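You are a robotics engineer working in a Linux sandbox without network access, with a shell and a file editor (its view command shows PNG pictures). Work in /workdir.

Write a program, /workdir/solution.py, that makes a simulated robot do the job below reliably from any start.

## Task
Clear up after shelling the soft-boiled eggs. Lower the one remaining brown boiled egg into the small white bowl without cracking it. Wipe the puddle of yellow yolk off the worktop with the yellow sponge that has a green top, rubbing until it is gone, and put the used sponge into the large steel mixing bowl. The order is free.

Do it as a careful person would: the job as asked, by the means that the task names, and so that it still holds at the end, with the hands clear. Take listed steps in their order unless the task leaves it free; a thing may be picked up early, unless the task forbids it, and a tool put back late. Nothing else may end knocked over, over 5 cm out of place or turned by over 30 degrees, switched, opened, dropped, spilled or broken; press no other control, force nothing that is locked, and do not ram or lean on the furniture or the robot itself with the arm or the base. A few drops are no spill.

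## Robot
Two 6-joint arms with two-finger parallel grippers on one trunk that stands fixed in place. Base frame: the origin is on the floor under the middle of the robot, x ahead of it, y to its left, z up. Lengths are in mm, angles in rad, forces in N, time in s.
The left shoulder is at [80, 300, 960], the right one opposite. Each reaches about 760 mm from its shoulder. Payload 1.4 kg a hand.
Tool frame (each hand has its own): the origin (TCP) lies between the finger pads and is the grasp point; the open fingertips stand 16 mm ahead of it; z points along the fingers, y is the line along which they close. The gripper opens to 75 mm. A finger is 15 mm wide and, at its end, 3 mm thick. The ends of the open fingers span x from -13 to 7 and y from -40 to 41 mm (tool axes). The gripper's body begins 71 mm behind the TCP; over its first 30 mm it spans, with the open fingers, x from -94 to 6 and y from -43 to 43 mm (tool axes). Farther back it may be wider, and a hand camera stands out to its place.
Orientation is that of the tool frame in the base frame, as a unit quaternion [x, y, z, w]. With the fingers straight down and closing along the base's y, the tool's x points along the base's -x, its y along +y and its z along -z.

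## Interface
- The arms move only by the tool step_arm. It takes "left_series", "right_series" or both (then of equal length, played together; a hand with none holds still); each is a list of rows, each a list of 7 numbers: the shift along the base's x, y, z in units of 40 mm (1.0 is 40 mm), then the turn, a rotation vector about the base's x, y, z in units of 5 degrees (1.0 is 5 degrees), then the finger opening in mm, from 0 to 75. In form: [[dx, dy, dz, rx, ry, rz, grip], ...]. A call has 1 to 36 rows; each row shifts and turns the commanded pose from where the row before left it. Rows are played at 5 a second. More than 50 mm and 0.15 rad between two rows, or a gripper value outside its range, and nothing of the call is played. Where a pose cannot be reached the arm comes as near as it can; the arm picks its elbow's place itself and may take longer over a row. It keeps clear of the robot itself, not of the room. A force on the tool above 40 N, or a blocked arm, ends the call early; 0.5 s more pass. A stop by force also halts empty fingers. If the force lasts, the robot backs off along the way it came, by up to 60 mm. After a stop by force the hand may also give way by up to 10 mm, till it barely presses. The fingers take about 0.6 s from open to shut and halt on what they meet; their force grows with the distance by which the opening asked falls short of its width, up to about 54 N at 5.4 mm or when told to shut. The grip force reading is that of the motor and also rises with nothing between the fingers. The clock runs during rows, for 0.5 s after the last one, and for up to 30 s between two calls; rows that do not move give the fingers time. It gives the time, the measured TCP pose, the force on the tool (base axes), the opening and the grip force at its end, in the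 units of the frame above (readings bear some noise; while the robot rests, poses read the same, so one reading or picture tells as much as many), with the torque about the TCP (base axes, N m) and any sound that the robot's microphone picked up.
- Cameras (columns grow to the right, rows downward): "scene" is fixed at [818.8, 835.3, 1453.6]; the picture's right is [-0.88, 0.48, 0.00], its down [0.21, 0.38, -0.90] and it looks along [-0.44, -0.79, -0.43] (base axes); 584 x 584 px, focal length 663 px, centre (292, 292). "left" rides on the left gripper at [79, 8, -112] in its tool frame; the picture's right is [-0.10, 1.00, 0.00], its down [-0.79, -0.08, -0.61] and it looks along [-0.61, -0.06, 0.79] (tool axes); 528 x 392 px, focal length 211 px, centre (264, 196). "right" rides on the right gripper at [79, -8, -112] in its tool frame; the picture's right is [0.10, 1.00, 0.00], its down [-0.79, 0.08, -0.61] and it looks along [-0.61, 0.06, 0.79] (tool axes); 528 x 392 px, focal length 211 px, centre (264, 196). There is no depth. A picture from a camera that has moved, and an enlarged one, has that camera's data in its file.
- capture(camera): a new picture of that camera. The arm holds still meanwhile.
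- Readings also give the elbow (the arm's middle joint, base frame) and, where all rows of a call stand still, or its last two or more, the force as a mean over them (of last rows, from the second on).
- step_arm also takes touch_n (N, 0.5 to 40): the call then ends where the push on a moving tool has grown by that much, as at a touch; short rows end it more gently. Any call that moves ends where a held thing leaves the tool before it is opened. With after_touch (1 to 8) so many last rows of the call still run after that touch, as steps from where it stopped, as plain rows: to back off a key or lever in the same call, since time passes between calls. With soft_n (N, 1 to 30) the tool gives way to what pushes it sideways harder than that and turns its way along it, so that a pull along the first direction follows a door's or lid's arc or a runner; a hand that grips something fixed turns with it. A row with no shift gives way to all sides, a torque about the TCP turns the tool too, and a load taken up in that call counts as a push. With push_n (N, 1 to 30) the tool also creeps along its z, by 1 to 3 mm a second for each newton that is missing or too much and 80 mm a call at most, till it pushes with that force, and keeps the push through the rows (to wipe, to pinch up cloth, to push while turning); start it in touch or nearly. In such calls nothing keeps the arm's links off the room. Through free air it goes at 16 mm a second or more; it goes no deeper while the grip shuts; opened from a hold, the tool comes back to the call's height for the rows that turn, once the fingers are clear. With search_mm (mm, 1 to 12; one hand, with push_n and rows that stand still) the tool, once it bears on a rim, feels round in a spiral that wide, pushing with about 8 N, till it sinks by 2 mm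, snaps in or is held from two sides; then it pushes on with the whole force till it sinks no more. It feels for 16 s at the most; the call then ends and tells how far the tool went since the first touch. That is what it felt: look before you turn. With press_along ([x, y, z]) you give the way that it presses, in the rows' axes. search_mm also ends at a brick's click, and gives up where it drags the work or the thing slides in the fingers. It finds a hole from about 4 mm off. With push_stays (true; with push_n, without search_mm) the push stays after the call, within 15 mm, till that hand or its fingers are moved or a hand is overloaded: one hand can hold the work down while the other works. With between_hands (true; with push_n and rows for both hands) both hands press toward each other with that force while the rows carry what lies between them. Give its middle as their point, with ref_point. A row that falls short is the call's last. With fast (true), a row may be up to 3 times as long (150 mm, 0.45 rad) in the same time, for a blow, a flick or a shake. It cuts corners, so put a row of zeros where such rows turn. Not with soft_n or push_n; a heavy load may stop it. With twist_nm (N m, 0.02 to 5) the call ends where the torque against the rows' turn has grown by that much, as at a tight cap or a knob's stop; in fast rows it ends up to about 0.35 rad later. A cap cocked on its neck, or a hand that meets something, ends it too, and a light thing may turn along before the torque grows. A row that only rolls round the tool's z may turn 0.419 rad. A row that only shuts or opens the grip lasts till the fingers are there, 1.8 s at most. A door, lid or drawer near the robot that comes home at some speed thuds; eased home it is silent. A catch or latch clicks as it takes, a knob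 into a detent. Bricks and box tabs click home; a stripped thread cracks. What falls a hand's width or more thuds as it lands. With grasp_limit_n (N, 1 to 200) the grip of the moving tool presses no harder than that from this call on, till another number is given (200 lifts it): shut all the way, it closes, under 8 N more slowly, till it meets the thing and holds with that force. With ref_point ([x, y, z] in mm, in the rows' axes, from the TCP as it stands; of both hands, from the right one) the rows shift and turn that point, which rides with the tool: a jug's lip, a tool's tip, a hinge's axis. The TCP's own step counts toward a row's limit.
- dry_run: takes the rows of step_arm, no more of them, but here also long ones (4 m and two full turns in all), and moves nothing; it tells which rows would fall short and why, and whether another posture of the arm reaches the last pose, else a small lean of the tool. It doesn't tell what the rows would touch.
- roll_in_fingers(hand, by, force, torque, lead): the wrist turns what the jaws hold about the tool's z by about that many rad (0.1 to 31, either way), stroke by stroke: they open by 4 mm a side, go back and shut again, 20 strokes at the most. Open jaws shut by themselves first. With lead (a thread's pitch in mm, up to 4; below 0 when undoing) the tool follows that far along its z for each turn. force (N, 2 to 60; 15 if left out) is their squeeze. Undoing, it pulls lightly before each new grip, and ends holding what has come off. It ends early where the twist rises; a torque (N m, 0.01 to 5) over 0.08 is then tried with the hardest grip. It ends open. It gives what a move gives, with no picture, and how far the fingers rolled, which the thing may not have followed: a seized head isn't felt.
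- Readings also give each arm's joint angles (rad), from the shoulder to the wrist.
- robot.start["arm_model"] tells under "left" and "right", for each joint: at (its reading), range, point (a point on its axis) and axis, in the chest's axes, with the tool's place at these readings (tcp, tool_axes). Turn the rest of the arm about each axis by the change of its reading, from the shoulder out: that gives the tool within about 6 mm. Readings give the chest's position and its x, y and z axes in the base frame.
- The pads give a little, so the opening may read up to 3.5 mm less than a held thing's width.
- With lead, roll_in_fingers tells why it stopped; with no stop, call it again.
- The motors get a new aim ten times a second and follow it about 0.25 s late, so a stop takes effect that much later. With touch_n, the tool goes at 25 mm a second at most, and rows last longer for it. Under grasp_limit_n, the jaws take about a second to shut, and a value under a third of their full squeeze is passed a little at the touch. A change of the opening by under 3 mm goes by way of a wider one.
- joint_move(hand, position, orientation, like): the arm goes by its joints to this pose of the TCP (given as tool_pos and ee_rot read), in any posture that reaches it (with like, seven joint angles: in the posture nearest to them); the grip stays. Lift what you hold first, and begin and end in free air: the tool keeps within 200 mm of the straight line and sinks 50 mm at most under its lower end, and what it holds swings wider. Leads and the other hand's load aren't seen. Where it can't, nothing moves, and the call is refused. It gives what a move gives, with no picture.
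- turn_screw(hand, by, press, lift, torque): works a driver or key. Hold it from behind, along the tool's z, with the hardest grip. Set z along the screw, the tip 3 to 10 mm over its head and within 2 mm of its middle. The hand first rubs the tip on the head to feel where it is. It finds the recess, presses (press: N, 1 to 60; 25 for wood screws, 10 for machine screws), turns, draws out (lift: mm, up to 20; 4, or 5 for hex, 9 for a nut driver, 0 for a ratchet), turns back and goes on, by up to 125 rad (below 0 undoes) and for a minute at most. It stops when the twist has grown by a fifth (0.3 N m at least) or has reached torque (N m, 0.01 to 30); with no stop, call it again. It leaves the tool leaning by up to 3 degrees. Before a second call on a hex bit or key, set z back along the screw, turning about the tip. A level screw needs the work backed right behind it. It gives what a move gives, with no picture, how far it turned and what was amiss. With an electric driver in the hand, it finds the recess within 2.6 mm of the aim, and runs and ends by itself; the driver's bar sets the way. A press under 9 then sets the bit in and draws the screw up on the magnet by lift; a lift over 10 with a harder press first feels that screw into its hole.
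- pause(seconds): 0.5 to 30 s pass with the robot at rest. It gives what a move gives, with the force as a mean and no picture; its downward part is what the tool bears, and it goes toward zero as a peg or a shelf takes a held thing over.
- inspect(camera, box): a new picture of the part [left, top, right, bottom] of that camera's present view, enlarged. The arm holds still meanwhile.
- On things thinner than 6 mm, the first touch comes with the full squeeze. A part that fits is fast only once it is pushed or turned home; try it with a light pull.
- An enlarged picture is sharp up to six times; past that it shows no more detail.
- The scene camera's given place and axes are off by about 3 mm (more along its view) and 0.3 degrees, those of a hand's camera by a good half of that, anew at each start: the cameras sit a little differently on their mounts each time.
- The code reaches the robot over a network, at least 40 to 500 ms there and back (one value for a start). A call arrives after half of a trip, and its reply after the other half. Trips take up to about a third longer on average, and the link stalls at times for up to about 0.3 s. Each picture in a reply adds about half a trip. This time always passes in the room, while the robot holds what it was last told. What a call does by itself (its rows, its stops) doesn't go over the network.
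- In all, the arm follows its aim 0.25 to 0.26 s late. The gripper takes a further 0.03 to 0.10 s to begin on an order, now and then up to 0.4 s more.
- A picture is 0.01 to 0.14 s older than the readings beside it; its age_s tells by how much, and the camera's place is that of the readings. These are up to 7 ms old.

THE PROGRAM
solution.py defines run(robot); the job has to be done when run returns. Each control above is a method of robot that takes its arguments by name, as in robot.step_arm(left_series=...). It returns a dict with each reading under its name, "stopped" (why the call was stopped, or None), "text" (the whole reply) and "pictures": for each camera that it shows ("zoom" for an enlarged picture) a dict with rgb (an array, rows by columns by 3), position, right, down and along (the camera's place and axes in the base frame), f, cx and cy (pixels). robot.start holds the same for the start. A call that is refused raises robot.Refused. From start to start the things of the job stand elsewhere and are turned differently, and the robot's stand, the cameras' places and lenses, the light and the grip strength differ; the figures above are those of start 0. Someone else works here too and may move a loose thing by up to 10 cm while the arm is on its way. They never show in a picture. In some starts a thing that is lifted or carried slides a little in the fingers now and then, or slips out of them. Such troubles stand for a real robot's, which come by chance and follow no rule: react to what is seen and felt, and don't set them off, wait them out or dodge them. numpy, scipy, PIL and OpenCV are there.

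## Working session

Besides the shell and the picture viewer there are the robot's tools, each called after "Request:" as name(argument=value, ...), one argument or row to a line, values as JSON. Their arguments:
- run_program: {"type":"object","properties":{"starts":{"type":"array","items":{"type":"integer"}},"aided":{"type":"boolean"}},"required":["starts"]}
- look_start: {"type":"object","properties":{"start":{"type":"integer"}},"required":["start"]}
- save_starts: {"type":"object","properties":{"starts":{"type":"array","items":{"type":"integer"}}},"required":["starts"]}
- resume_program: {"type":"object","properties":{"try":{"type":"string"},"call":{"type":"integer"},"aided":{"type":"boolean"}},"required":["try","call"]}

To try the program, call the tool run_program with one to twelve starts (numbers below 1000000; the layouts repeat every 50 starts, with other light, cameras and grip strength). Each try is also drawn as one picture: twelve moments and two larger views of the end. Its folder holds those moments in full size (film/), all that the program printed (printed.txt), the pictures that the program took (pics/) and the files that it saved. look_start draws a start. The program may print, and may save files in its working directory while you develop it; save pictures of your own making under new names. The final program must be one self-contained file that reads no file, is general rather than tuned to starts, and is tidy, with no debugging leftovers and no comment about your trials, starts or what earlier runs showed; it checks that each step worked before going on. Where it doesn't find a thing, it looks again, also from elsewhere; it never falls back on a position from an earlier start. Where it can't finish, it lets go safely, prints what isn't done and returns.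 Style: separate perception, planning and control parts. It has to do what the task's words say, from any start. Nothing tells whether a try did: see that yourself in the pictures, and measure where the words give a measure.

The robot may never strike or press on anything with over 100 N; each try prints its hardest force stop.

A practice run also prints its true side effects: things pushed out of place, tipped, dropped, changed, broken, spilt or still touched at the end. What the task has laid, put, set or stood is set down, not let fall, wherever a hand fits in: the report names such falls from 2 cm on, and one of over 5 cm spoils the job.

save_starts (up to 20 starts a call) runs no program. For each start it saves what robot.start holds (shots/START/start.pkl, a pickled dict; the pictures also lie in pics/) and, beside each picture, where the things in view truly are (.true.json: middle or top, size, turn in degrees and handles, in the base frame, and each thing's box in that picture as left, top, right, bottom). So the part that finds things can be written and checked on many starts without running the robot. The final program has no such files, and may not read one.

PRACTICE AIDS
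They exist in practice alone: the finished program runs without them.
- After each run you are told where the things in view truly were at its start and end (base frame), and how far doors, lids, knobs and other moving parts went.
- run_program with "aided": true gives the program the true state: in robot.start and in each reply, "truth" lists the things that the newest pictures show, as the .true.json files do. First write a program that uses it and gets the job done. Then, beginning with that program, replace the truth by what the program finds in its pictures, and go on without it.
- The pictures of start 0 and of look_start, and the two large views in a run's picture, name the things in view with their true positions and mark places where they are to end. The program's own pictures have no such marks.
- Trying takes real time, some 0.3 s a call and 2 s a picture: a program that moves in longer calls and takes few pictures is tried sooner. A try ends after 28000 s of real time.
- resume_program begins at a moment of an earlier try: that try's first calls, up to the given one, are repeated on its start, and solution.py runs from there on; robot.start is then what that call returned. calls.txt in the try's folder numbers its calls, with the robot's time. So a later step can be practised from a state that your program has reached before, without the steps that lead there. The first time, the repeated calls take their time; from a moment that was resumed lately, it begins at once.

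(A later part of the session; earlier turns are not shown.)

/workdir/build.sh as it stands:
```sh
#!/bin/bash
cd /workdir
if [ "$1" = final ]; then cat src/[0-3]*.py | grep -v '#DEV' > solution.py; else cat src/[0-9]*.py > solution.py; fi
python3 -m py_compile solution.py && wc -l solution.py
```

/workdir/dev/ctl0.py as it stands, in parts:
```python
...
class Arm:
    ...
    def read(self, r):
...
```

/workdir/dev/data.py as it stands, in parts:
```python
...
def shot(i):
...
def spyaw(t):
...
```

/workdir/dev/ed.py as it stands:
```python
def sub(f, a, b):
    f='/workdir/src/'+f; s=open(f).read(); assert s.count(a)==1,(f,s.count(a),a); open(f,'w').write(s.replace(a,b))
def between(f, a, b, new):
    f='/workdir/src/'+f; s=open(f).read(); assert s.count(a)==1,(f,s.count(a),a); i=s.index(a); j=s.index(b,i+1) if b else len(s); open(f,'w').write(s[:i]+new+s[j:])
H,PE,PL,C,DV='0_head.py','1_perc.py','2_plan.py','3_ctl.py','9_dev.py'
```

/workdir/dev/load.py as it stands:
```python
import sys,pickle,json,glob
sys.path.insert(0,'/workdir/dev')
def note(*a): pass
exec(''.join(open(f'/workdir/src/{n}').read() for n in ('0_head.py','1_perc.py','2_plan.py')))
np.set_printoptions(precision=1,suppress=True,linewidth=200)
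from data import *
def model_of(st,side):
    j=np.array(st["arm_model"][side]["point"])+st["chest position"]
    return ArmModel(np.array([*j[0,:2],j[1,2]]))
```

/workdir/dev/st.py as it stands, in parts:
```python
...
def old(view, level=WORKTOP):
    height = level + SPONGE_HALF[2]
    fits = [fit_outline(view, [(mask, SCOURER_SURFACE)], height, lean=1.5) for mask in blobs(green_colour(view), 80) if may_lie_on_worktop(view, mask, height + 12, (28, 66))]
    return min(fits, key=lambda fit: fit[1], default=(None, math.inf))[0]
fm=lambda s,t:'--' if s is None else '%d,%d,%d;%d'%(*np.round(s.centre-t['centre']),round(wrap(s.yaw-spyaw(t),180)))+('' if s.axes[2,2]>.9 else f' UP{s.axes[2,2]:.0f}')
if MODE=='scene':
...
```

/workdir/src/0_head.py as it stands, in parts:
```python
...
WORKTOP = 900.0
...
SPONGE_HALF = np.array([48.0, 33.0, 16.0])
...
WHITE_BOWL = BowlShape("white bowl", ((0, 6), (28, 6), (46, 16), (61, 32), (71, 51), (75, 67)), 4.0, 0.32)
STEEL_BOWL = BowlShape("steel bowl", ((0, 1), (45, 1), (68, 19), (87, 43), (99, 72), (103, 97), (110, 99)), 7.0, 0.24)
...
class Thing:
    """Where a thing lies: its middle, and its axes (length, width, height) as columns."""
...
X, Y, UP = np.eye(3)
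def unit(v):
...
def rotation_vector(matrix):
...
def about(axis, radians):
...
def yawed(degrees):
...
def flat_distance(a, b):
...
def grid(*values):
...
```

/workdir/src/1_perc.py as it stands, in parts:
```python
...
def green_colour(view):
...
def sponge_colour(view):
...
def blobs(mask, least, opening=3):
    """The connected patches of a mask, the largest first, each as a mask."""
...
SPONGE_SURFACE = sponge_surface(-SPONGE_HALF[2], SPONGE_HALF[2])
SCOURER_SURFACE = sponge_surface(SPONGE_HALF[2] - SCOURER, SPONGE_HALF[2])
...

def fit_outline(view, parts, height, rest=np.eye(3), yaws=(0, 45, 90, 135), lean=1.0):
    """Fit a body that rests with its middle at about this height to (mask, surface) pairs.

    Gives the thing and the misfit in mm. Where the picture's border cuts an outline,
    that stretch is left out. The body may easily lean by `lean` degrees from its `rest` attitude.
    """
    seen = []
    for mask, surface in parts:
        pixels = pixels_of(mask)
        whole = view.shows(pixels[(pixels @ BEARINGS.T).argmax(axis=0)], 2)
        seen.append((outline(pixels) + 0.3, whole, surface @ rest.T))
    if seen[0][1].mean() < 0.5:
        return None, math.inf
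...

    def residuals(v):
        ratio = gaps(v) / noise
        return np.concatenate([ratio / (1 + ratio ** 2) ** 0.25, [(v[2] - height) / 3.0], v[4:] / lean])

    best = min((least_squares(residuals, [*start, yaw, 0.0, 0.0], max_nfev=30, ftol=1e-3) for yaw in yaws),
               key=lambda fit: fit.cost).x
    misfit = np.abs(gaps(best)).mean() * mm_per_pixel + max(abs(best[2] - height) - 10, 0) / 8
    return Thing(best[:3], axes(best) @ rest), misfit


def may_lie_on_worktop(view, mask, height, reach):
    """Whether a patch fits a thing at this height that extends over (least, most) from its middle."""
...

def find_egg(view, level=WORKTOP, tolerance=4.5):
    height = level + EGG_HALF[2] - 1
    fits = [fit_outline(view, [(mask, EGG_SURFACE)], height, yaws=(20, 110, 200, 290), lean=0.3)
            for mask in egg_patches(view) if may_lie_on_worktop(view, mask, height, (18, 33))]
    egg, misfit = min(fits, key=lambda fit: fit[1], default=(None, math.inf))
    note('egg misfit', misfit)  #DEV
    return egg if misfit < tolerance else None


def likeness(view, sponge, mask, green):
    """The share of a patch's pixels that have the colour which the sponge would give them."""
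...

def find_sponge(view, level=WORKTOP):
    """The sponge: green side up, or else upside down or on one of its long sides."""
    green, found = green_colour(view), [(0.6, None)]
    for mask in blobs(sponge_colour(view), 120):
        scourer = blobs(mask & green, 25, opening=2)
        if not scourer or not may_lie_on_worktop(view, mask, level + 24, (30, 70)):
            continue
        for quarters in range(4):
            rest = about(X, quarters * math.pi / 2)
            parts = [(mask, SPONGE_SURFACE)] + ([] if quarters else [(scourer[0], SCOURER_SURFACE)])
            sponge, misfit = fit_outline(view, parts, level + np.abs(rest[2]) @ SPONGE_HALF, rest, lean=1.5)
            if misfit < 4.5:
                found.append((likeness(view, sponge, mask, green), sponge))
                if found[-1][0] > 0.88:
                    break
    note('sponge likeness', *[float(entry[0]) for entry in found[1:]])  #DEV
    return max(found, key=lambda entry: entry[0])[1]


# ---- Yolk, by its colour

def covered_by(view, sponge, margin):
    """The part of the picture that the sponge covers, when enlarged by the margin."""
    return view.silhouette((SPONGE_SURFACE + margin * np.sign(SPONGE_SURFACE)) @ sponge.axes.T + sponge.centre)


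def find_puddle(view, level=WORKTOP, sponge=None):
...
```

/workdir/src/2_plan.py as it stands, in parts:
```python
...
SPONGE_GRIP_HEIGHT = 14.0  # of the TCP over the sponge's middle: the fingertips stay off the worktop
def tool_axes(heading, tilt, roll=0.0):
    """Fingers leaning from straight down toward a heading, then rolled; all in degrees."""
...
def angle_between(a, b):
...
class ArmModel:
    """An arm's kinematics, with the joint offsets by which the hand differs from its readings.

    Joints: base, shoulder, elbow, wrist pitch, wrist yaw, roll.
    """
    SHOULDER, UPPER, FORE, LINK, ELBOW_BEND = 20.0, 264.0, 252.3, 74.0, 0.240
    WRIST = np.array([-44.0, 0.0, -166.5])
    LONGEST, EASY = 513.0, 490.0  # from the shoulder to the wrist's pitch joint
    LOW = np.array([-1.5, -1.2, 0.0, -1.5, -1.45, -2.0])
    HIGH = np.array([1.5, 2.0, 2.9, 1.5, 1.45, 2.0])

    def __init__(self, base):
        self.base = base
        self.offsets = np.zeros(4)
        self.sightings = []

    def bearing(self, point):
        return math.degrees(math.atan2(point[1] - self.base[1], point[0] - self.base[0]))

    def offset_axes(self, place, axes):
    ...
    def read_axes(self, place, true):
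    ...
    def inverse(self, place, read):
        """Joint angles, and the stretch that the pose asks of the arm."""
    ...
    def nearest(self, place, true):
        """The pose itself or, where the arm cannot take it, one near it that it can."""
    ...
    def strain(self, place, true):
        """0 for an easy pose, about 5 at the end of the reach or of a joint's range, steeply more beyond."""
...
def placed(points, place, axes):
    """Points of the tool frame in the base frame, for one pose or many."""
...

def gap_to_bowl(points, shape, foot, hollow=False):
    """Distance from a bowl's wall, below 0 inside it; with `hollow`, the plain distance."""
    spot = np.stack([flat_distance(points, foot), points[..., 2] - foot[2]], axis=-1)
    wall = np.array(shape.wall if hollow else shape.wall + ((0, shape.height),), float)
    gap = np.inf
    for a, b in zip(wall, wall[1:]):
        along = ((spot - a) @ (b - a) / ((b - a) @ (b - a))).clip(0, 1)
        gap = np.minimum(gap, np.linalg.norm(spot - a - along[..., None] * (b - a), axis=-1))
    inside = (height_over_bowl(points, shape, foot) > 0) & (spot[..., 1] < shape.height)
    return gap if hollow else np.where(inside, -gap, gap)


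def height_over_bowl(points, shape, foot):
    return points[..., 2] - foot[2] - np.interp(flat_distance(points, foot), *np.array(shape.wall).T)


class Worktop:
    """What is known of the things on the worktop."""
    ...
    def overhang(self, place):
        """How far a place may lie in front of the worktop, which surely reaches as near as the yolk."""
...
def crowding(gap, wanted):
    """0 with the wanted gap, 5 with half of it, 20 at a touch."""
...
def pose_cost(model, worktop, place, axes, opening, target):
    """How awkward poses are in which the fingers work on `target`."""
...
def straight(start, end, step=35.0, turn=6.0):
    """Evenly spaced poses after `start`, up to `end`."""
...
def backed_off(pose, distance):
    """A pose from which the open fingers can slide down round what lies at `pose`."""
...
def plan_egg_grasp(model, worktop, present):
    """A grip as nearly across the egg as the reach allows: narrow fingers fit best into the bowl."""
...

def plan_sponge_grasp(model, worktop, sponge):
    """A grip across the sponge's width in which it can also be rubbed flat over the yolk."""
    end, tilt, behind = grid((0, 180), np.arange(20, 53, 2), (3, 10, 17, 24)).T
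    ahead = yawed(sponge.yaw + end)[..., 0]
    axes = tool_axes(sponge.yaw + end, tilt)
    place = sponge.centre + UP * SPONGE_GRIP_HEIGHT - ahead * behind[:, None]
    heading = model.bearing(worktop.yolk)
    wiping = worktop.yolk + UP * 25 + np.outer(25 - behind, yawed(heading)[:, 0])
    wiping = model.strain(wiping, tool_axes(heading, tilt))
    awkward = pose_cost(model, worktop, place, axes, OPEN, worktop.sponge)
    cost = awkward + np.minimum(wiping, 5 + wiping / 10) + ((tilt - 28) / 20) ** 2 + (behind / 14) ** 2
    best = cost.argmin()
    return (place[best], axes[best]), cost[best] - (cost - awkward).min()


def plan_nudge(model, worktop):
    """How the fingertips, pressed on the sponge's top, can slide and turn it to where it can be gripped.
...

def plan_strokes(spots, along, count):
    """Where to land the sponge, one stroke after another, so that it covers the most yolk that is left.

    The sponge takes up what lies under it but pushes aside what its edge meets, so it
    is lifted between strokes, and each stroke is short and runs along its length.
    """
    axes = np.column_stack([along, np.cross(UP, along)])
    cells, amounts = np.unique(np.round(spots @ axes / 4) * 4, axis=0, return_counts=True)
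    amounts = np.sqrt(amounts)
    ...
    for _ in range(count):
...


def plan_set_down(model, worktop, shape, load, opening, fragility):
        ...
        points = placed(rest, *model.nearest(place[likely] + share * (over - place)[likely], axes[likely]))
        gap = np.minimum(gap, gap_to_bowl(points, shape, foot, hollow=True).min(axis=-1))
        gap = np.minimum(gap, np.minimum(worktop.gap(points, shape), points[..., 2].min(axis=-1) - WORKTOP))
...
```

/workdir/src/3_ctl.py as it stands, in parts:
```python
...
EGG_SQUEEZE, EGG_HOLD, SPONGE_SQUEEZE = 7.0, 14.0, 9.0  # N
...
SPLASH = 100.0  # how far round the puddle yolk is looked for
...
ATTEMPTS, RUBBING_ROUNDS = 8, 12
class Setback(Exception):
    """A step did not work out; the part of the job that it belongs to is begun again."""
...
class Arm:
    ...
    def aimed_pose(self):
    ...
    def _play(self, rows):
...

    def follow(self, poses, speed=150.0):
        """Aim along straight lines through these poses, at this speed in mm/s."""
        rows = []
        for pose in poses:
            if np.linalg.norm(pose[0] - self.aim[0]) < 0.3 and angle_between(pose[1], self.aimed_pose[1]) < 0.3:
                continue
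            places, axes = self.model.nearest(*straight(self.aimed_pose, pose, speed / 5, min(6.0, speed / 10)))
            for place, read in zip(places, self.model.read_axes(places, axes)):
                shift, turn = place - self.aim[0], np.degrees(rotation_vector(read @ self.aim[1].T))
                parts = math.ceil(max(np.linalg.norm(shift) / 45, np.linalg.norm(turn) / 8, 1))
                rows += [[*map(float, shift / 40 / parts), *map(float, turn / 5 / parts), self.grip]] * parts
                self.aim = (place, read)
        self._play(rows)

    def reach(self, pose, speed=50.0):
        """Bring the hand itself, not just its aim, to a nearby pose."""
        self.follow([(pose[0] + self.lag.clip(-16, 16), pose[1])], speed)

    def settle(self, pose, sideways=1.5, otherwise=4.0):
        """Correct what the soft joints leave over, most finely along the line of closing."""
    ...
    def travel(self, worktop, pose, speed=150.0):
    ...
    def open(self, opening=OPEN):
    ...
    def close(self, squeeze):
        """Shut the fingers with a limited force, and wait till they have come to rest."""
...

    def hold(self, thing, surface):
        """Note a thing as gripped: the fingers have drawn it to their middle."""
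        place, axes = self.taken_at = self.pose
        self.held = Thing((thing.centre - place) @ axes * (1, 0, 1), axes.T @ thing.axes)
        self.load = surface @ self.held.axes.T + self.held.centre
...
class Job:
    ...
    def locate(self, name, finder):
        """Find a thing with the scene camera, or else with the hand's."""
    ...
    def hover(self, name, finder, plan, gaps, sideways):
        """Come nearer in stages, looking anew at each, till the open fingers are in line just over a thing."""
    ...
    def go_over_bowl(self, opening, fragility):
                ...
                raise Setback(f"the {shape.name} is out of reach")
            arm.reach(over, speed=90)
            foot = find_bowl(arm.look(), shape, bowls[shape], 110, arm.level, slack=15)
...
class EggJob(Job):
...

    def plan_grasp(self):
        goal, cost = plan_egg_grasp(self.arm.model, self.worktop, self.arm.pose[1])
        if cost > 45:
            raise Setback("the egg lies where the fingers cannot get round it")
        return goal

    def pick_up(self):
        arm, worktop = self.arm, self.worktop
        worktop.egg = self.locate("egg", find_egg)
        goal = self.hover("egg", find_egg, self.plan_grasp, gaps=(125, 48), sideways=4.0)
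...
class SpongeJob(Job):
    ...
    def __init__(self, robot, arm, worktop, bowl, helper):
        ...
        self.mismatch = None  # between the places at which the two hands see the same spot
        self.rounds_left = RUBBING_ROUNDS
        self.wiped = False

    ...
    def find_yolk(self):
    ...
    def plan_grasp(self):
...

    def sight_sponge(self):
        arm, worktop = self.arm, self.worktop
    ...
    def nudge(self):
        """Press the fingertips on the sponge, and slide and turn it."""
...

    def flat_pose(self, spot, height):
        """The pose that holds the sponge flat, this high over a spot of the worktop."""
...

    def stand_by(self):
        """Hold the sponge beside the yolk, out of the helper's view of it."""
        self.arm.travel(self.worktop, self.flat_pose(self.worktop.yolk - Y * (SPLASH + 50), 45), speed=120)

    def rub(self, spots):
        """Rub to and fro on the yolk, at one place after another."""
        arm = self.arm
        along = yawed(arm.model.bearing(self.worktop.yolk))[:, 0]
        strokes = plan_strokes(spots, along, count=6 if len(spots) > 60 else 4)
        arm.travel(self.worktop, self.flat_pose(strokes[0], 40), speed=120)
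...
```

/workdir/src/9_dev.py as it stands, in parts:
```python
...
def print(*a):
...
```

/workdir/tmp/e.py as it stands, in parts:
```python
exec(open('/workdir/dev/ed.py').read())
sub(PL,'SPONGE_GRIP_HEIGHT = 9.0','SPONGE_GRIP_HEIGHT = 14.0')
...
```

```bash
cd /workdir && cat > /tmp/e5.py <<'E'
exec(open('/workdir/dev/ed.py').read())
between(PE,'def find_sponge(','# ---- Yolk','''def find_sponge(view, level=WORKTOP):
    """The sponge: green side up, or else upside down or on one of its long sides."""
    green, found = green_colour(view), [(0.0, None)]
    for mask in blobs(sponge_colour(view), 120):
        scourer = blobs(mask & green, 25, opening=2)
        if not scourer:
            continue
        whole, top = (mask, SPONGE_SURFACE), (scourer[0], SCOURER_SURFACE)
        if may_lie_on_worktop(view, mask, level + 24, (30, 70)):
            for quarters in range(4):
                rest = about(X, quarters * math.pi / 2)
                sponge = fit_outline(view, [whole] if quarters else [whole, top],
                                     level + np.abs(rest[2]) @ SPONGE_HALF, rest)[0]
                match = 0.0 if sponge is None else likeness(view, sponge, mask, green)
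                note('sponge likeness', quarters, float(match))  #DEV
                if match > 0.86:
                    return sponge
                if match > 0.7:
                    found.append((match, sponge))
        if top[0].sum() > 80 and may_lie_on_worktop(view, top[0], level + 28, (28, 66)):
            sponge, misfit = fit_outline(view, [top], level + SPONGE_HALF[2])  # the foam may blend with yolk or glare
            found.append((0.7 - misfit / 10, sponge))
    return max(found, key=lambda entry: entry[0])[1]


''')
sub(PE,'yaws=(0, 45, 90, 135), lean=1.0):','yaws=(0, 45, 90, 135), lean=1.5):')
sub(PE,'''Gives the thing and the misfit in mm. Where the picture's border cuts an outline,
    that stretch is left out. The body may easily lean by `lean` degrees from its `rest` attitude.''','''Gives the thing, if it fits at all, and the misfit in mm. Where the picture's border cuts an
    outline, that stretch is left out. The body may lean by about `lean` degrees from its `rest`.''')
sub(PE,'''    return Thing(best[:3], axes(best) @ rest), misfit''','''    return (Thing(best[:3], axes(best) @ rest), misfit) if misfit < 4.5 else (None, math.inf)''')
sub(PE,'def find_egg(view, level=WORKTOP, tolerance=4.5):','def find_egg(view, level=WORKTOP):')
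sub(PE,'''    egg, misfit = min(fits, key=lambda fit: fit[1], default=(None, math.inf))
    note('egg misfit', misfit)  #DEV
    return egg if misfit < tolerance else None
''','''    return min(fits, key=lambda fit: fit[1], default=(None, math.inf))[0]
''')

between(PL,'def gap_to_bowl(','def height_over_bowl','''def gap_to_wall(points, shape, foot):
    """Distance from a bowl's wall."""
    spot = np.stack([flat_distance(points, foot), points[..., 2] - foot[2]], axis=-1)
    wall, gap = np.array(shape.wall, float), np.inf
    for a, b in zip(wall, wall[1:]):
        along = ((spot - a) @ (b - a) / ((b - a) @ (b - a))).clip(0, 1)
        gap = np.minimum(gap, np.linalg.norm(spot - a - along[..., None] * (b - a), axis=-1))
    return gap


def gap_to_bowl(points, shape, foot):
    """Distance from the drum that encloses a bowl, below 0 inside it: nothing is to get under the rim."""
    beside, above = flat_distance(points, foot) - shape.radius, points[..., 2] - foot[2] - shape.height
    return np.hypot(beside.clip(0), above.clip(0)) + np.maximum(beside, above).clip(None, 0)


''')
sub(PL,'gap_to_bowl(points, shape, foot, hollow=True)','gap_to_wall(points, shape, foot)')
sub(PL,'''    HIGH = np.array([1.5, 2.0, 2.9, 1.5, 1.45, 2.0])
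''','''    HIGH = np.array([1.5, 2.0, 2.9, 1.5, 1.45, 2.0])
    STRIDE = np.array([0.09, 0.06, 0.09, 0.12, 0.12, 0.14])  # in one row; more makes the arm sway
''')
sub(PL,'def plan_sponge_grasp(model, worktop, sponge):','def plan_sponge_grasp(model, worktop, sponge, deeper=0.0):')
sub(PL,'UP * SPONGE_GRIP_HEIGHT','UP * (SPONGE_GRIP_HEIGHT - deeper)')
sub(PL,'''def plan_strokes(''','''def plan_topple(model, worktop):
    """The poses between which the shut fingers push over the sponge that stands on its side."""
    sponge = worktop.sponge
    way, swing, tilt = grid((-1, 1), np.arange(-60, 61, 15), np.arange(15, 61, 5)).T  # -1 leaves it green side up
    push = np.outer(way, unit(sponge.axes[:, 2] * (1, 1, 0)))
    axes = tool_axes(model.bearing(sponge.centre) + swing, tilt)
    place = sponge.centre + UP * 13 - axes[..., 2] * 16
    start, end, landing = place - push * 52, place + push * 35, sponge.centre + push * 50
    cost = (pose_cost(model, worktop, start, axes, 0.0, None) + pose_cost(model, worktop, end, axes, 0.0, sponge)
            + crowding(worktop.gap(landing[:, None], sponge) - 25, 30) + worktop.overhang(landing) / 2 + 8 * way)
    best = cost.argmin()
    note('topple', way[best], swing[best], tilt[best], cost[best])  #DEV
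    return (start[best], axes[best]), (end[best], axes[best])


def plan_strokes(''')

between(C,'    def follow(','    def reach(','''    def follow(self, poses, speed=150.0):
        """Aim along straight lines through these poses, at up to this speed in mm/s, and stop softly."""
        steps = []
        for pose in poses:
            if np.linalg.norm(pose[0] - self.aim[0]) < 0.3 and angle_between(pose[1], self.aimed_pose[1]) < 0.3:
                continue
            places, axes = self.model.nearest(*straight(self.aimed_pose, pose, speed / 5, min(6.0, speed / 10)))
            for aim in zip(places, self.model.read_axes(places, axes)):
                shift, turn = aim[0] - self.aim[0], np.degrees(rotation_vector(aim[1] @ self.aim[1].T))
                strides = np.abs(self.model.inverse(*aim)[0] - self.model.inverse(*self.aim)[0]) / self.model.STRIDE
                parts = math.ceil(max(np.linalg.norm(shift) / 45, np.linalg.norm(turn) / 8, *strides, 1))
                steps += [np.concatenate([shift / 40, turn / 5]) / parts] * parts
                self.aim = aim
        if steps and speed > 35:
            steps[-1:] = [steps[-1] * share for share in (0.55, 0.3, 0.15)]
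        self._play([[*map(float, step), self.grip] for step in steps])

''')
sub(C,'arm.reach(over, speed=90)','arm.follow([over], speed=90)')
sub(C,'''    def hold(self, thing, surface):
        """Note a thing as gripped: the fingers have drawn it to their middle."""
''','''    def hold(self, thing, surface):
        """Note a thing on the worktop as gripped: the fingers have drawn it to their middle."""
        self.level = WORKTOP + 0.7 * np.clip(thing.centre[2] + surface[:, 2].min() - WORKTOP, -20, 20)
''')
between(C,'    def plan_grasp(self):\n        return plan_sponge_grasp','    def sight_sponge','''    def plan_grasp(self):
        return plan_sponge_grasp(self.arm.model, self.worktop, self.worktop.sponge, deeper=min(3 * self.grips, 6))

''')
between(C,'''    def pick_up(self):
        arm, worktop = self.arm, self.worktop
        worktop.sponge''','    def flat_pose(','''    def topple(self):
        arm = self.arm
        start, end = plan_topple(arm.model, self.worktop)
        arm.open(0)
        arm.travel(self.worktop, arm.model.nearest(start[0] + UP * 55, start[1]))
        arm.reach(start)
        arm.settle(start, sideways=6.0, otherwise=6.0)
        arm.reach(end, speed=60)
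        arm.shift(UP * 70)
        arm.open()

    def make_grippable(self):
        """Lay the sponge flat and shift it, as far as needed. Gives how awkward the grip may still be."""
        for bearable in (4, 7, 10, 13, 16, 20):
            self.sight_sponge()
            note('sponge grasp cost', self.plan_grasp()[1])  #DEV
            if abs(self.worktop.sponge.axes[2, 2]) < 0.5:
                self.topple()
            elif self.plan_grasp()[1] > bearable:
                self.nudge()
            else:
                return bearable
        raise Setback("the sponge lies where the fingers cannot get round it")

    def pick_up(self):
        arm, worktop = self.arm, self.worktop
        worktop.sponge = self.locate("sponge", find_sponge)
        if worktop.yolk is None:
            self.find_yolk()
        bearable = self.make_grippable() + 8

        def plan():
            goal, cost = self.plan_grasp()
            if cost > bearable or abs(worktop.sponge.axes[2, 2]) < 0.5:
                raise Setback("the sponge now lies awkwardly")
            return goal

        goal = self.hover("sponge", find_sponge, plan, gaps=(85, 45), sideways=1.5)
        arm.reach(goal, speed=45)
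        for deeper in (0, 5, 9):
            arm.settle((goal[0] - UP * deeper, goal[1]), sideways=3.0)
            arm.close(SPONGE_SQUEEZE)
            if arm.width > 34:
                break
            arm.open()  # only its upper edge was pinched
        if not 34 < arm.width < 60:
            raise Setback("the fingers did not close on the sponge")
        arm.hold(Thing(worktop.sponge.centre, yawed(worktop.sponge.yaw)), SPONGE_SURFACE)
        arm.squeeze += min(2 * self.grips, 6)
        self.grips += 1
        worktop.sponge = None
        arm.follow([backed_off(arm.aimed_pose, 50)], speed=60)

''')
sub(C,'''        self.rounds_left = RUBBING_ROUNDS
''','''        self.grips = 0  # each further one is deeper and firmer
        self.rounds_left = RUBBING_ROUNDS
''')
between(C,'    def stand_by(','    def rub(','''    def stand_by(self):
        """Hold the sponge out of the helper's view of the yolk: beside it or, for lack of room, higher up."""
        arm, worktop = self.arm, self.worktop
        poses = [self.flat_pose(worktop.yolk - Y * (SPLASH + 50 - nearer), 45 + 0.8 * nearer) for nearer in (0, 35, 70, 105)]
        places, axes = map(np.array, zip(*poses))
        cost = arm.model.strain(places, axes) + crowding(worktop.gap(placed(arm.body, places, axes)), 45)
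        arm.travel(worktop, poses[(cost + 0.2 * np.arange(len(poses))).argmin()], speed=120)

''')
E
python3 /tmp/e5.py && ./build.sh && cat > dev/plans.py <<'E'
exec(open('/workdir/dev/load.py').read())
import time
LAST=[]
def note(*a): LAST[:]=a
for i in range(40):
    st,T=shot(i); m=model_of(st,'right'); w=Worktop(); c=lambda n,z:np.array([*T[n]['centre'][:2],z],float)
    w.bowls={WHITE_BOWL:c('cereal bowl',900),STEEL_BOWL:c('steel mixing bowl',900)}
    w.egg=Thing(c('boiled egg',920),yawed(110)); w.sponge=Thing(c('sponge',916),yawed(spyaw(T['sponge'])))
    eg=plan_egg_grasp(model_of(st,'left'),w,tool_axes(15,15))[1]
    w.yolk=c('boiled egg',900)+(-9,-163,0); w.egg=None; out=[]
    for b in (4,7,10,13):
        g,k=plan_sponge_grasp(m,w,w.sponge); out.append(f'{k:.1f}')
        if k<b: break
        t=time.time(); o,a,sh,tu=plan_nudge(m,w); out.append(f'[{LAST[1]:.0f} {LAST[2]} {sh[:2]} {tu} {time.time()-t:.0f}s]'); w.sponge=Thing(w.sponge.centre+sh,yawed(w.sponge.yaw+tu))
    if len(out)>1 or eg>5: print(i,f'egg {eg:.1f}',*out)
E
python3 dev/plans.py
```

```text
1556 solution.py
2 egg 5.3 1299.2 [97 (70, -80) [-113.  -40.] 0.0 1s] 471.8 [5 (52, 0) [ -0. -40.] -60.0 0s] 0.0
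6 egg 3.7 288.2 [10 (55, 80) [-125.  -40.] 0.0 1s] 0.6
7 egg 2.6 20.4 [2 (25, 0) [-0.  0.] -60.0 0s] 0.0
8 egg 5.7 0.0
9 egg 2.3 5.7 [3 (44, 0) [-27.   0.] 45.0 1s] 0.2
10 egg 2.8 474.6 [4 (52, 0) [-0.  0.] -60.0 1s] 0.2
11 egg 3.2 5.8 [3 (44, 0) [-27.   0.] 45.0 1s] 0.2
13 egg 2.8 22.4 [2 (44, 0) [-0.  0.] -15.0 1s] 0.4
14 egg 3.7 715.9 [7 (52, 0) [-60.  40.] 60.0 0s] 0.0
18 egg 2.8 5.7 [2 (25, 0) [-0. 40.] -15.0 0s] 0.0
23 egg 2.5 127.1 [3 (52, 0) [-0.  0.] -60.0 1s] 0.1
24 egg 7.4 607.7 [9 (52, 0) [-66.5   0. ] 45.0 1s] 0.1
25 egg 2.9 12.3 [2 (25, 0) [-0. 40.] 15.0 0s] 0.0
26 egg 3.2 311.0 [4 (35, 0) [-48.   0.] -60.0 1s] 0.0
33 egg 3.3 8.9 [2 (25, 0) [-0.  0.] -60.0 0s] 0.0
39 egg 2.6 106.5 [6 (52, 0) [-54.8   0. ] 30.0 1s] 0.2
```

Request:
run_program(
  starts=[13,18,19,20,21,22,23,24,25,26],
  aided=true,
)

```text
start 13: the program ran to its end; ended at 926 s after 516 calls; force stops 0; side effects: none; picture: runs/017_start13/film.png
truly, at the start (base frame, mm): boiled egg middle [460.0, 237.0, 920.0], turned -70.0 degrees; cereal bowl middle [469.0, 421.0, 934.0], turned -165.0 degrees; sponge middle [581.0, 11.0, 916.0]; steel mixing bowl middle [486.0, -224.0, 950.0], turned -8.0 degrees; back left burner knob middle [669.0, 197.0, 916.0], turned to 0.0 degrees (shut 0.0, open 150.0); front left burner knob middle [669.0, 131.0, 916.0], turned to 0.0 degrees (shut 0.0, open 150.0); middle burner knob middle [669.0, 65.0, 916.0], turned to 0.0 degrees (shut 0.0, open 150.0)
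truly, at the end (base frame, mm): boiled egg middle [481.0, 428.0, 928.0], turned 4.0 degrees; cereal bowl middle [469.0, 421.0, 934.0], turned -165.0 degrees; sponge middle [582.0, 8.0, 919.0]; steel mixing bowl middle [489.0, -251.0, 950.0], turned -13.0 degrees
truly, parts that move: back left burner knob turns from 0 (shut) to 150 (open) degrees: 0 at the start, 0 to 0 on the way, 0 at the end; front left burner knob turns from 0 (shut) to 150 (open) degrees: 0 at the start, 0 to 0 on the way, 0 at the end; middle burner knob turns from 0 (shut) to 150 (open) degrees: 0 at the start, 0 to 0 on the way, 0 at the end; front right burner knob turns from 0 (shut) to 150 (open) degrees: 0 at the start, 0 to 0 on the way, 0 at the end; back right burner knob turns from 0 (shut) to 150 (open) degrees: 0 at the start, 0 to 0 on the way, 0 at the end; top wide unit pan drawer slides from 0 (shut) to 660 (open) mm: 0 at the start, 0 to 0 on the way, 0 at the end
Setback: stopped in row 6 (right hand): the held thing left the tool; the commanded pose is now the measured one
Setback: stopped in row 5 (right hand): the held thing left the tool; the commanded pose is now the measured one
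Setback: stopped in row 18 (right hand): the held thing left the tool; the commanded pose is now the measured one
Setback: stopped in row 8 (right hand): the held thing left the tool; the commanded pose is now the measured one
Setback: the sponge lies where the fingers cannot get round it
Setback: the sponge lies where the fingers cannot get round it
Setback: the sponge lies where the fingers cannot get round it
Setback: the sponge lies where the fingers cannot get round it
NOT done: wiping up the yolk
NOT done: putting the sponge into the steel bowl
RESULT True False False

start 18: the program ran to its end; ended at 223 s after 102 calls; force stops 0; side effects: none; picture: runs/017_start18/film.png
truly, at the start (base frame, mm): boiled egg middle [460.0, 237.0, 920.0], turned -70.0 degrees; cereal bowl middle [469.0, 478.0, 934.0], turned -87.0 degrees; sponge middle [397.0, -61.0, 916.0]; steel mixing bowl middle [448.0, -257.0, 950.0], turned -90.0 degrees; back left burner knob middle [669.0, 197.0, 916.0], turned to 0.0 degrees (shut 0.0, open 150.0); front left burner knob middle [669.0, 131.0, 916.0], turned to 0.0 degrees (shut 0.0, open 150.0); middle burner knob middle [669.0, 65.0, 916.0], turned to 0.0 degrees (shut 0.0, open 150.0)
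truly, at the end (base frame, mm): boiled egg middle [477.0, 482.0, 928.0], turned 8.0 degrees; cereal bowl middle [469.0, 478.0, 934.0], turned -87.0 degrees; sponge middle [446.0, -261.0, 925.0]; steel mixing bowl middle [448.0, -257.0, 950.0], turned -90.0 degrees; back left burner knob middle [669.0, 197.0, 916.0], turned to 0.0 degrees (shut 0.0, open 150.0)
truly, parts that move: back left burner knob turns from 0 (shut) to 150 (open) degrees: 0 at the start, 0 to 0 on the way, 0 at the end; front left burner knob turns from 0 (shut) to 150 (open) degrees: 0 at the start, 0 to 0 on the way, 0 at the end; middle burner knob turns from 0 (shut) to 150 (open) degrees: 0 at the start, 0 to 0 on the way, 0 at the end; front right burner knob turns from 0 (shut) to 150 (open) degrees: 0 at the start, 0 to 0 on the way, 0 at the end; back right burner knob turns from 0 (shut) to 150 (open) degrees: 0 at the start, 0 to 0 on the way, 0 at the end; top narrow unit drawer slides from 0 (shut) to 660 (open) mm: 0 at the start, 0 to 0 on the way, 0 at the end; top wide unit pan drawer slides from 0 (shut) to 660 (open) mm: 0 at the start, 0 to 0 on the way, 0 at the end; second narrow unit drawer slides from 0 (shut) to 660 (open) mm: 0 at the start, 0 to 0 on the way, 0 at the end
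RESULT True True True

start 19: the program ran to its end; ended at 224 s after 101 calls; force stops 0; side effects: none; picture: runs/017_start19/film.png
truly, at the start (base frame, mm): boiled egg middle [610.0, 137.0, 920.0], turned -70.0 degrees; cereal bowl middle [665.0, 408.0, 934.0], turned -144.0 degrees; sponge middle [618.0, -135.0, 916.0]; steel mixing bowl middle [605.0, -409.0, 950.0], turned 89.0 degrees; back right burner knob middle [819.0, -167.0, 916.0], turned to 0.0 degrees (shut 0.0, open 150.0)
truly, at the end (base frame, mm): boiled egg middle [677.0, 411.0, 928.0], turned -4.0 degrees; cereal bowl middle [665.0, 408.0, 934.0], turned -144.0 degrees; sponge middle [597.0, -410.0, 926.0]; steel mixing bowl middle [605.0, -409.0, 950.0], turned 89.0 degrees
truly, parts that move: back right burner knob turns from 0 (shut) to 150 (open) degrees: 0 at the start, 0 to 0 on the way, 0 at the end; back left burner knob turns from 0 (shut) to 150 (open) degrees: 0 at the start, 0 to 0 on the way, 0 at the end; front left burner knob turns from 0 (shut) to 150 (open) degrees: 0 at the start, 0 to 0 on the way, 0 at the end; middle burner knob turns from 0 (shut) to 150 (open) degrees: 0 at the start, 0 to 0 on the way, 0 at the end; front right burner knob turns from 0 (shut) to 150 (open) degrees: 0 at the start, 0 to 0 on the way, 0 at the end; top narrow unit drawer slides from 0 (shut) to 660 (open) mm: 0 at the start, 0 to 0 on the way, 0 at the end; top wide unit pan drawer slides from 0 (shut) to 660 (open) mm: 0 at the start, 0 to 0 on the way, 0 at the end; second narrow unit drawer slides from 0 (shut) to 660 (open) mm: 0 at the start, 0 to 0 on the way, 0 at the end
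RESULT True True True

start 20: the program ran to its end; ended at 190 s after 93 calls; force stops 0; side effects: none; picture: runs/017_start20/film.png
truly, at the start (base frame, mm): boiled egg middle [560.0, 87.0, 920.0], turned -70.0 degrees; cereal bowl middle [529.0, 324.0, 934.0], turned -131.0 degrees; sponge middle [620.0, -183.0, 916.0]; steel mixing bowl middle [561.0, -391.0, 950.0], turned -169.0 degrees
truly, at the end (base frame, mm): boiled egg middle [540.0, 327.0, 928.0], turned -10.0 degrees; cereal bowl middle [529.0, 324.0, 934.0], turned -131.0 degrees; sponge middle [554.0, -391.0, 926.0]; steel mixing bowl middle [561.0, -391.0, 950.0], turned -169.0 degrees
truly, parts that move: back left burner knob turns from 0 (shut) to 150 (open) degrees: 0 at the start, 0 to 0 on the way, 0 at the end; front left burner knob turns from 0 (shut) to 150 (open) degrees: 0 at the start, 0 to 0 on the way, 0 at the end; middle burner knob turns from 0 (shut) to 150 (open) degrees: 0 at the start, 0 to 0 on the way, 0 at the end; front right burner knob turns from 0 (shut) to 150 (open) degrees: 0 at the start, 0 to 0 on the way, 0 at the end; back right burner knob turns from 0 (shut) to 150 (open) degrees: 0 at the start, 0 to 0 on the way, 0 at the end; top narrow unit drawer slides from 0 (shut) to 660 (open) mm: 0 at the start, 0 to 0 on the way, 0 at the end; top wide unit pan drawer slides from 0 (shut) to 660 (open) mm: 0 at the start, 0 to 0 on the way, 0 at the end; second narrow unit drawer slides from 0 (shut) to 660 (open) mm: 0 at the start, 0 to 0 on the way, 0 at the end
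RESULT True True True

start 21: the program ran to its end; ended at 406 s after 145 calls; force stops 0; side effects: none; picture: runs/017_start21/film.png
truly, at the start (base frame, mm): boiled egg middle [410.0, 187.0, 920.0], turned -70.0 degrees; cereal bowl middle [491.0, 384.0, 934.0], turned 176.0 degrees; sponge middle [522.0, -55.0, 916.0]; steel mixing bowl middle [409.0, -369.0, 950.0], turned -125.0 degrees; back left burner knob middle [619.0, 147.0, 916.0], turned to 0.0 degrees (shut 0.0, open 150.0); front left burner knob middle [619.0, 81.0, 916.0], turned to 0.0 degrees (shut 0.0, open 150.0); middle burner knob middle [619.0, 15.0, 916.0], turned to 0.0 degrees (shut 0.0, open 150.0)
truly, at the end (base frame, mm): boiled egg middle [502.0, 399.0, 929.0], turned -76.0 degrees; cereal bowl middle [491.0, 384.0, 934.0], turned 176.0 degrees; sponge middle [406.0, -367.0, 924.0]; steel mixing bowl middle [409.0, -369.0, 950.0], turned -125.0 degrees; back left burner knob middle [619.0, 147.0, 916.0], turned to 0.0 degrees (shut 0.0, open 150.0); back right burner knob middle [619.0, -117.0, 916.0], turned to 0.0 degrees (shut 0.0, open 150.0)
truly, parts that move: back left burner knob turns from 0 (shut) to 150 (open) degrees: 0 at the start, 0 to 0 on the way, 0 at the end; front left burner knob turns from 0 (shut) to 150 (open) degrees: 0 at the start, 0 to 0 on the way, 0 at the end; middle burner knob turns from 0 (shut) to 150 (open) degrees: 0 at the start, 0 to 0 on the way, 0 at the end; back right burner knob turns from 0 (shut) to 150 (open) degrees: 0 at the start, 0 to 0 on the way, 0 at the end; front right burner knob turns from 0 (shut) to 150 (open) degrees: 0 at the start, 0 to 0 on the way, 0 at the end; top narrow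 unit drawer slides from 0 (shut) to 660 (open) mm: 0 at the start, 0 to 0 on the way, 0 at the end; top wide unit pan drawer slides from 0 (shut) to 660 (open) mm: 0 at the start, 0 to 0 on the way, 0 at the end; kitchen timer dial turns from 0 (shut) to 355 (open) degrees: 0 at the start, 0 to 0 on the way, 0 at the end
RESULT True True True

start 22: the program ran to its end; ended at 218 s after 98 calls; force stops 0; side effects: none; picture: runs/017_start22/film.png
truly, at the start (base frame, mm): boiled egg middle [560.0, 187.0, 920.0], turned -70.0 degrees; cereal bowl middle [535.0, 349.0, 934.0], turned 93.0 degrees; sponge middle [517.0, -87.0, 916.0]; steel mixing bowl middle [598.0, -382.0, 950.0], turned 91.0 degrees; back right burner knob middle [769.0, -117.0, 916.0], turned to 0.0 degrees (shut 0.0, open 150.0)
truly, at the end (base frame, mm): boiled egg middle [541.0, 352.0, 928.0], turned -7.0 degrees; cereal bowl middle [535.0, 349.0, 934.0], turned 93.0 degrees; sponge middle [593.0, -387.0, 925.0]; steel mixing bowl middle [598.0, -382.0, 950.0], turned 91.0 degrees
truly, parts that move: back right burner knob turns from 0 (shut) to 150 (open) degrees: 0 at the start, 0 to 0 on the way, 0 at the end; back left burner knob turns from 0 (shut) to 150 (open) degrees: 0 at the start, 0 to 0 on the way, 0 at the end; front left burner knob turns from 0 (shut) to 150 (open) degrees: 0 at the start, 0 to 0 on the way, 0 at the end; middle burner knob turns from 0 (shut) to 150 (open) degrees: 0 at the start, 0 to 0 on the way, 0 at the end; front right burner knob turns from 0 (shut) to 150 (open) degrees: 0 at the start, 0 to 0 on the way, 0 at the end; top narrow unit drawer slides from 0 (shut) to 660 (open) mm: 0 at the start, 0 to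 0 on the way, 0 at the end; top wide unit pan drawer slides from 0 (shut) to 660 (open) mm: 0 at the start, 0 to 0 on the way, 0 at the end
RESULT True True True

start 23: the program ran to its end; ended at 472 s after 176 calls; force stops 0; side effects: none; picture: runs/017_start23/film.png
truly, at the start (base frame, mm): boiled egg middle [510.0, 187.0, 920.0], turned -70.0 degrees; cereal bowl middle [539.0, 388.0, 934.0], turned 110.0 degrees; sponge middle [592.0, -71.0, 916.0]; steel mixing bowl middle [533.0, -318.0, 950.0], turned 102.0 degrees; back left burner knob middle [719.0, 147.0, 916.0], turned to 0.0 degrees (shut 0.0, open 150.0)
truly, at the end (base frame, mm): boiled egg middle [552.0, 392.0, 928.0], turned 2.0 degrees; cereal bowl middle [539.0, 388.0, 934.0], turned 110.0 degrees; sponge middle [532.0, -320.0, 924.0]; steel mixing bowl middle [533.0, -318.0, 950.0], turned 102.0 degrees
truly, parts that move: back left burner knob turns from 0 (shut) to 150 (open) degrees: 0 at the start, 0 to 0 on the way, 0 at the end; front left burner knob turns from 0 (shut) to 150 (open) degrees: 0 at the start, 0 to 0 on the way, 0 at the end; middle burner knob turns from 0 (shut) to 150 (open) degrees: 0 at the start, 0 to 0 on the way, 0 at the end; front right burner knob turns from 0 (shut) to 150 (open) degrees: 0 at the start, 0 to 0 on the way, 0 at the end; back right burner knob turns from 0 (shut) to 150 (open) degrees: 0 at the start, 0 to 0 on the way, 0 at the end; top narrow unit drawer slides from 0 (shut) to 660 (open) mm: 0 at the start, 0 to 0 on the way, 0 at the end; top wide unit pan drawer slides from 0 (shut) to 660 (open) mm: 0 at the start, 0 to 0 on the way, 0 at the end; second narrow unit drawer slides from 0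 (shut) to 660 (open) mm: 0 at the start, 0 to 0 on the way, 0 at the end
RESULT True True True

start 24: the program ran to its end; ended at 1308 s after 776 calls; force stops 0; side effects: none; picture: runs/017_start24/film.png
truly, at the start (base frame, mm): boiled egg middle [560.0, 187.0, 920.0], turned -70.0 degrees; cereal bowl middle [551.0, 319.0, 934.0], turned 96.0 degrees; sponge middle [684.0, -62.0, 921.0]; steel mixing bowl middle [556.0, -344.0, 950.0], turned 23.0 degrees
truly, at the end (base frame, mm): boiled egg middle [560.0, 187.0, 920.0], turned -70.0 degrees; cereal bowl middle [588.0, 272.0, 934.0], turned 99.0 degrees; sponge middle [683.0, -62.0, 920.0]; steel mixing bowl middle [556.0, -344.0, 950.0], turned 23.0 degrees
truly, parts that move: back left burner knob turns from 0 (shut) to 150 (open) degrees: 0 at the start, 0 to 0 on the way, 0 at the end; front left burner knob turns from 0 (shut) to 150 (open) degrees: 0 at the start, 0 to 0 on the way, 0 at the end; middle burner knob turns from 0 (shut) to 150 (open) degrees: 0 at the start, 0 to 0 on the way, 0 at the end; front right burner knob turns from 0 (shut) to 150 (open) degrees: 0 at the start, 0 to 0 on the way, 0 at the end; back right burner knob turns from 0 (shut) to 150 (open) degrees: 0 at the start, 0 to 0 on the way, 0 at the end; top narrow unit drawer slides from 0 (shut) to 660 (open) mm: 0 at the start, 0 to 0 on the way, 0 at the end; top wide unit pan drawer slides from 0 (shut) to 660 (open) mm: 0 at the start, 0 to 0 on the way, 0 at the end
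Setback: the egg is no longer in view
Setback: the egg does not keep still
Setback: the egg does not keep still
Setback: the egg does not keep still
Setback: the egg does not keep still
Setback: the egg does not keep still
Setback: the egg does not keep still
Setback: the egg does not keep still
Setback: the sponge lies where the fingers cannot get round it
Setback: the sponge lies where the fingers cannot get round it
Setback: the sponge lies where the fingers cannot get round it
Setback: the sponge lies where the fingers cannot get round it
Setback: the sponge lies where the fingers cannot get round it
Setback: the sponge lies where the fingers cannot get round it
Setback: the sponge lies where the fingers cannot get round it
Setback: the sponge lies where the fingers cannot get round it
NOT done: lowering the egg into the white bowl
NOT done: wiping up the yolk
NOT done: putting the sponge into the steel bowl
RESULT False False False

start 25: the program ran to its end; ended at 334 s after 129 calls; force stops 0; side effects: none; picture: runs/017_start25/film.png
truly, at the start (base frame, mm): boiled egg middle [460.0, 237.0, 920.0], turned -70.0 degrees; cereal bowl middle [514.0, 398.0, 934.0], turned 41.0 degrees; sponge middle [499.0, -54.0, 916.0]; steel mixing bowl middle [476.0, -247.0, 950.0], turned -5.0 degrees; back left burner knob middle [669.0, 197.0, 916.0], turned to 0.0 degrees (shut 0.0, open 150.0); front left burner knob middle [669.0, 131.0, 916.0], turned to 0.0 degrees (shut 0.0, open 150.0); middle burner knob middle [669.0, 65.0, 916.0], turned to 0.0 degrees (shut 0.0, open 150.0)
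truly, at the end (base frame, mm): boiled egg middle [525.0, 404.0, 928.0], turned 10.0 degrees; cereal bowl middle [514.0, 398.0, 934.0], turned 41.0 degrees; sponge middle [473.0, -249.0, 924.0]; steel mixing bowl middle [476.0, -247.0, 950.0], turned -5.0 degrees; back left burner knob middle [669.0, 197.0, 916.0], turned to 0.0 degrees (shut 0.0, open 150.0)
truly, parts that move: back left burner knob turns from 0 (shut) to 150 (open) degrees: 0 at the start, 0 to 0 on the way, 0 at the end; front left burner knob turns from 0 (shut) to 150 (open) degrees: 0 at the start, 0 to 0 on the way, 0 at the end; middle burner knob turns from 0 (shut) to 150 (open) degrees: 0 at the start, 0 to 0 on the way, 0 at the end; front right burner knob turns from 0 (shut) to 150 (open) degrees: 0 at the start, 0 to 0 on the way, 0 at the end; back right burner knob turns from 0 (shut) to 150 (open) degrees: 0 at the start, 0 to 0 on the way, 0 at the end; top wide unit pan drawer slides from 0 (shut) to 660 (open) mm: 0 at the start, 0 to 0 on the way, 0 at the end
RESULT True True True

start 26: the program ran to its end; ended at 308 s after 120 calls; force stops 0; side effects: none; picture: runs/017_start26/film.png
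truly, at the start (base frame, mm): boiled egg middle [560.0, 87.0, 920.0], turned -70.0 degrees; cereal bowl middle [540.0, 270.0, 934.0], turned -91.0 degrees; sponge middle [599.0, -182.0, 916.0]; steel mixing bowl middle [583.0, -396.0, 950.0], turned 10.0 degrees; back right burner knob middle [769.0, -217.0, 916.0], turned to 0.0 degrees (shut 0.0, open 150.0); front right burner knob middle [769.0, -151.0, 916.0], turned to 0.0 degrees (shut 0.0, open 150.0); top wide unit pan drawer middle [786.0, -185.0, 775.0], slid to 0.0 (shut 0.0, open 660.0); middle burner knob middle [769.0, -85.0, 916.0], turned to 0.0 degrees (shut 0.0, open 150.0)
truly, at the end (base frame, mm): boiled egg middle [549.0, 273.0, 928.0], turned -27.0 degrees; cereal bowl middle [540.0, 270.0, 934.0], turned -91.0 degrees; sponge middle [580.0, -398.0, 925.0]; steel mixing bowl middle [583.0, -396.0, 950.0], turned 10.0 degrees
truly, parts that move: back right burner knob turns from 0 (shut) to 150 (open) degrees: 0 at the start, 0 to 0 on the way, 0 at the end; front right burner knob turns from 0 (shut) to 150 (open) degrees: 0 at the start, 0 to 0 on the way, 0 at the end; top wide unit pan drawer slides from 0 (shut) to 660 (open) mm: 0 at the start, 0 to 0 on the way, 0 at the end; middle burner knob turns from 0 (shut) to 150 (open) degrees: 0 at the start, 0 to 0 on the way, 0 at the end; back left burner knob turns from 0 (shut) to 150 (open) degrees: 0 at the start, 0 to 0 on the way, 0 at the end; front left burner knob turns from 0 (shut) to 150 (open) degrees: 0 at the start, 0 to 0 on the way, 0 at the end; top narrow unit drawer slides from 0 (shut) to 660 (open) mm: 0 at the start, 0 to 0 on the way, 0 at the end; second narrow unit drawer slides from 0 (shut) to 660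 (open) mm: 0 at the start, 0 to 0 on the way, 0 at the end
RESULT True True True
```

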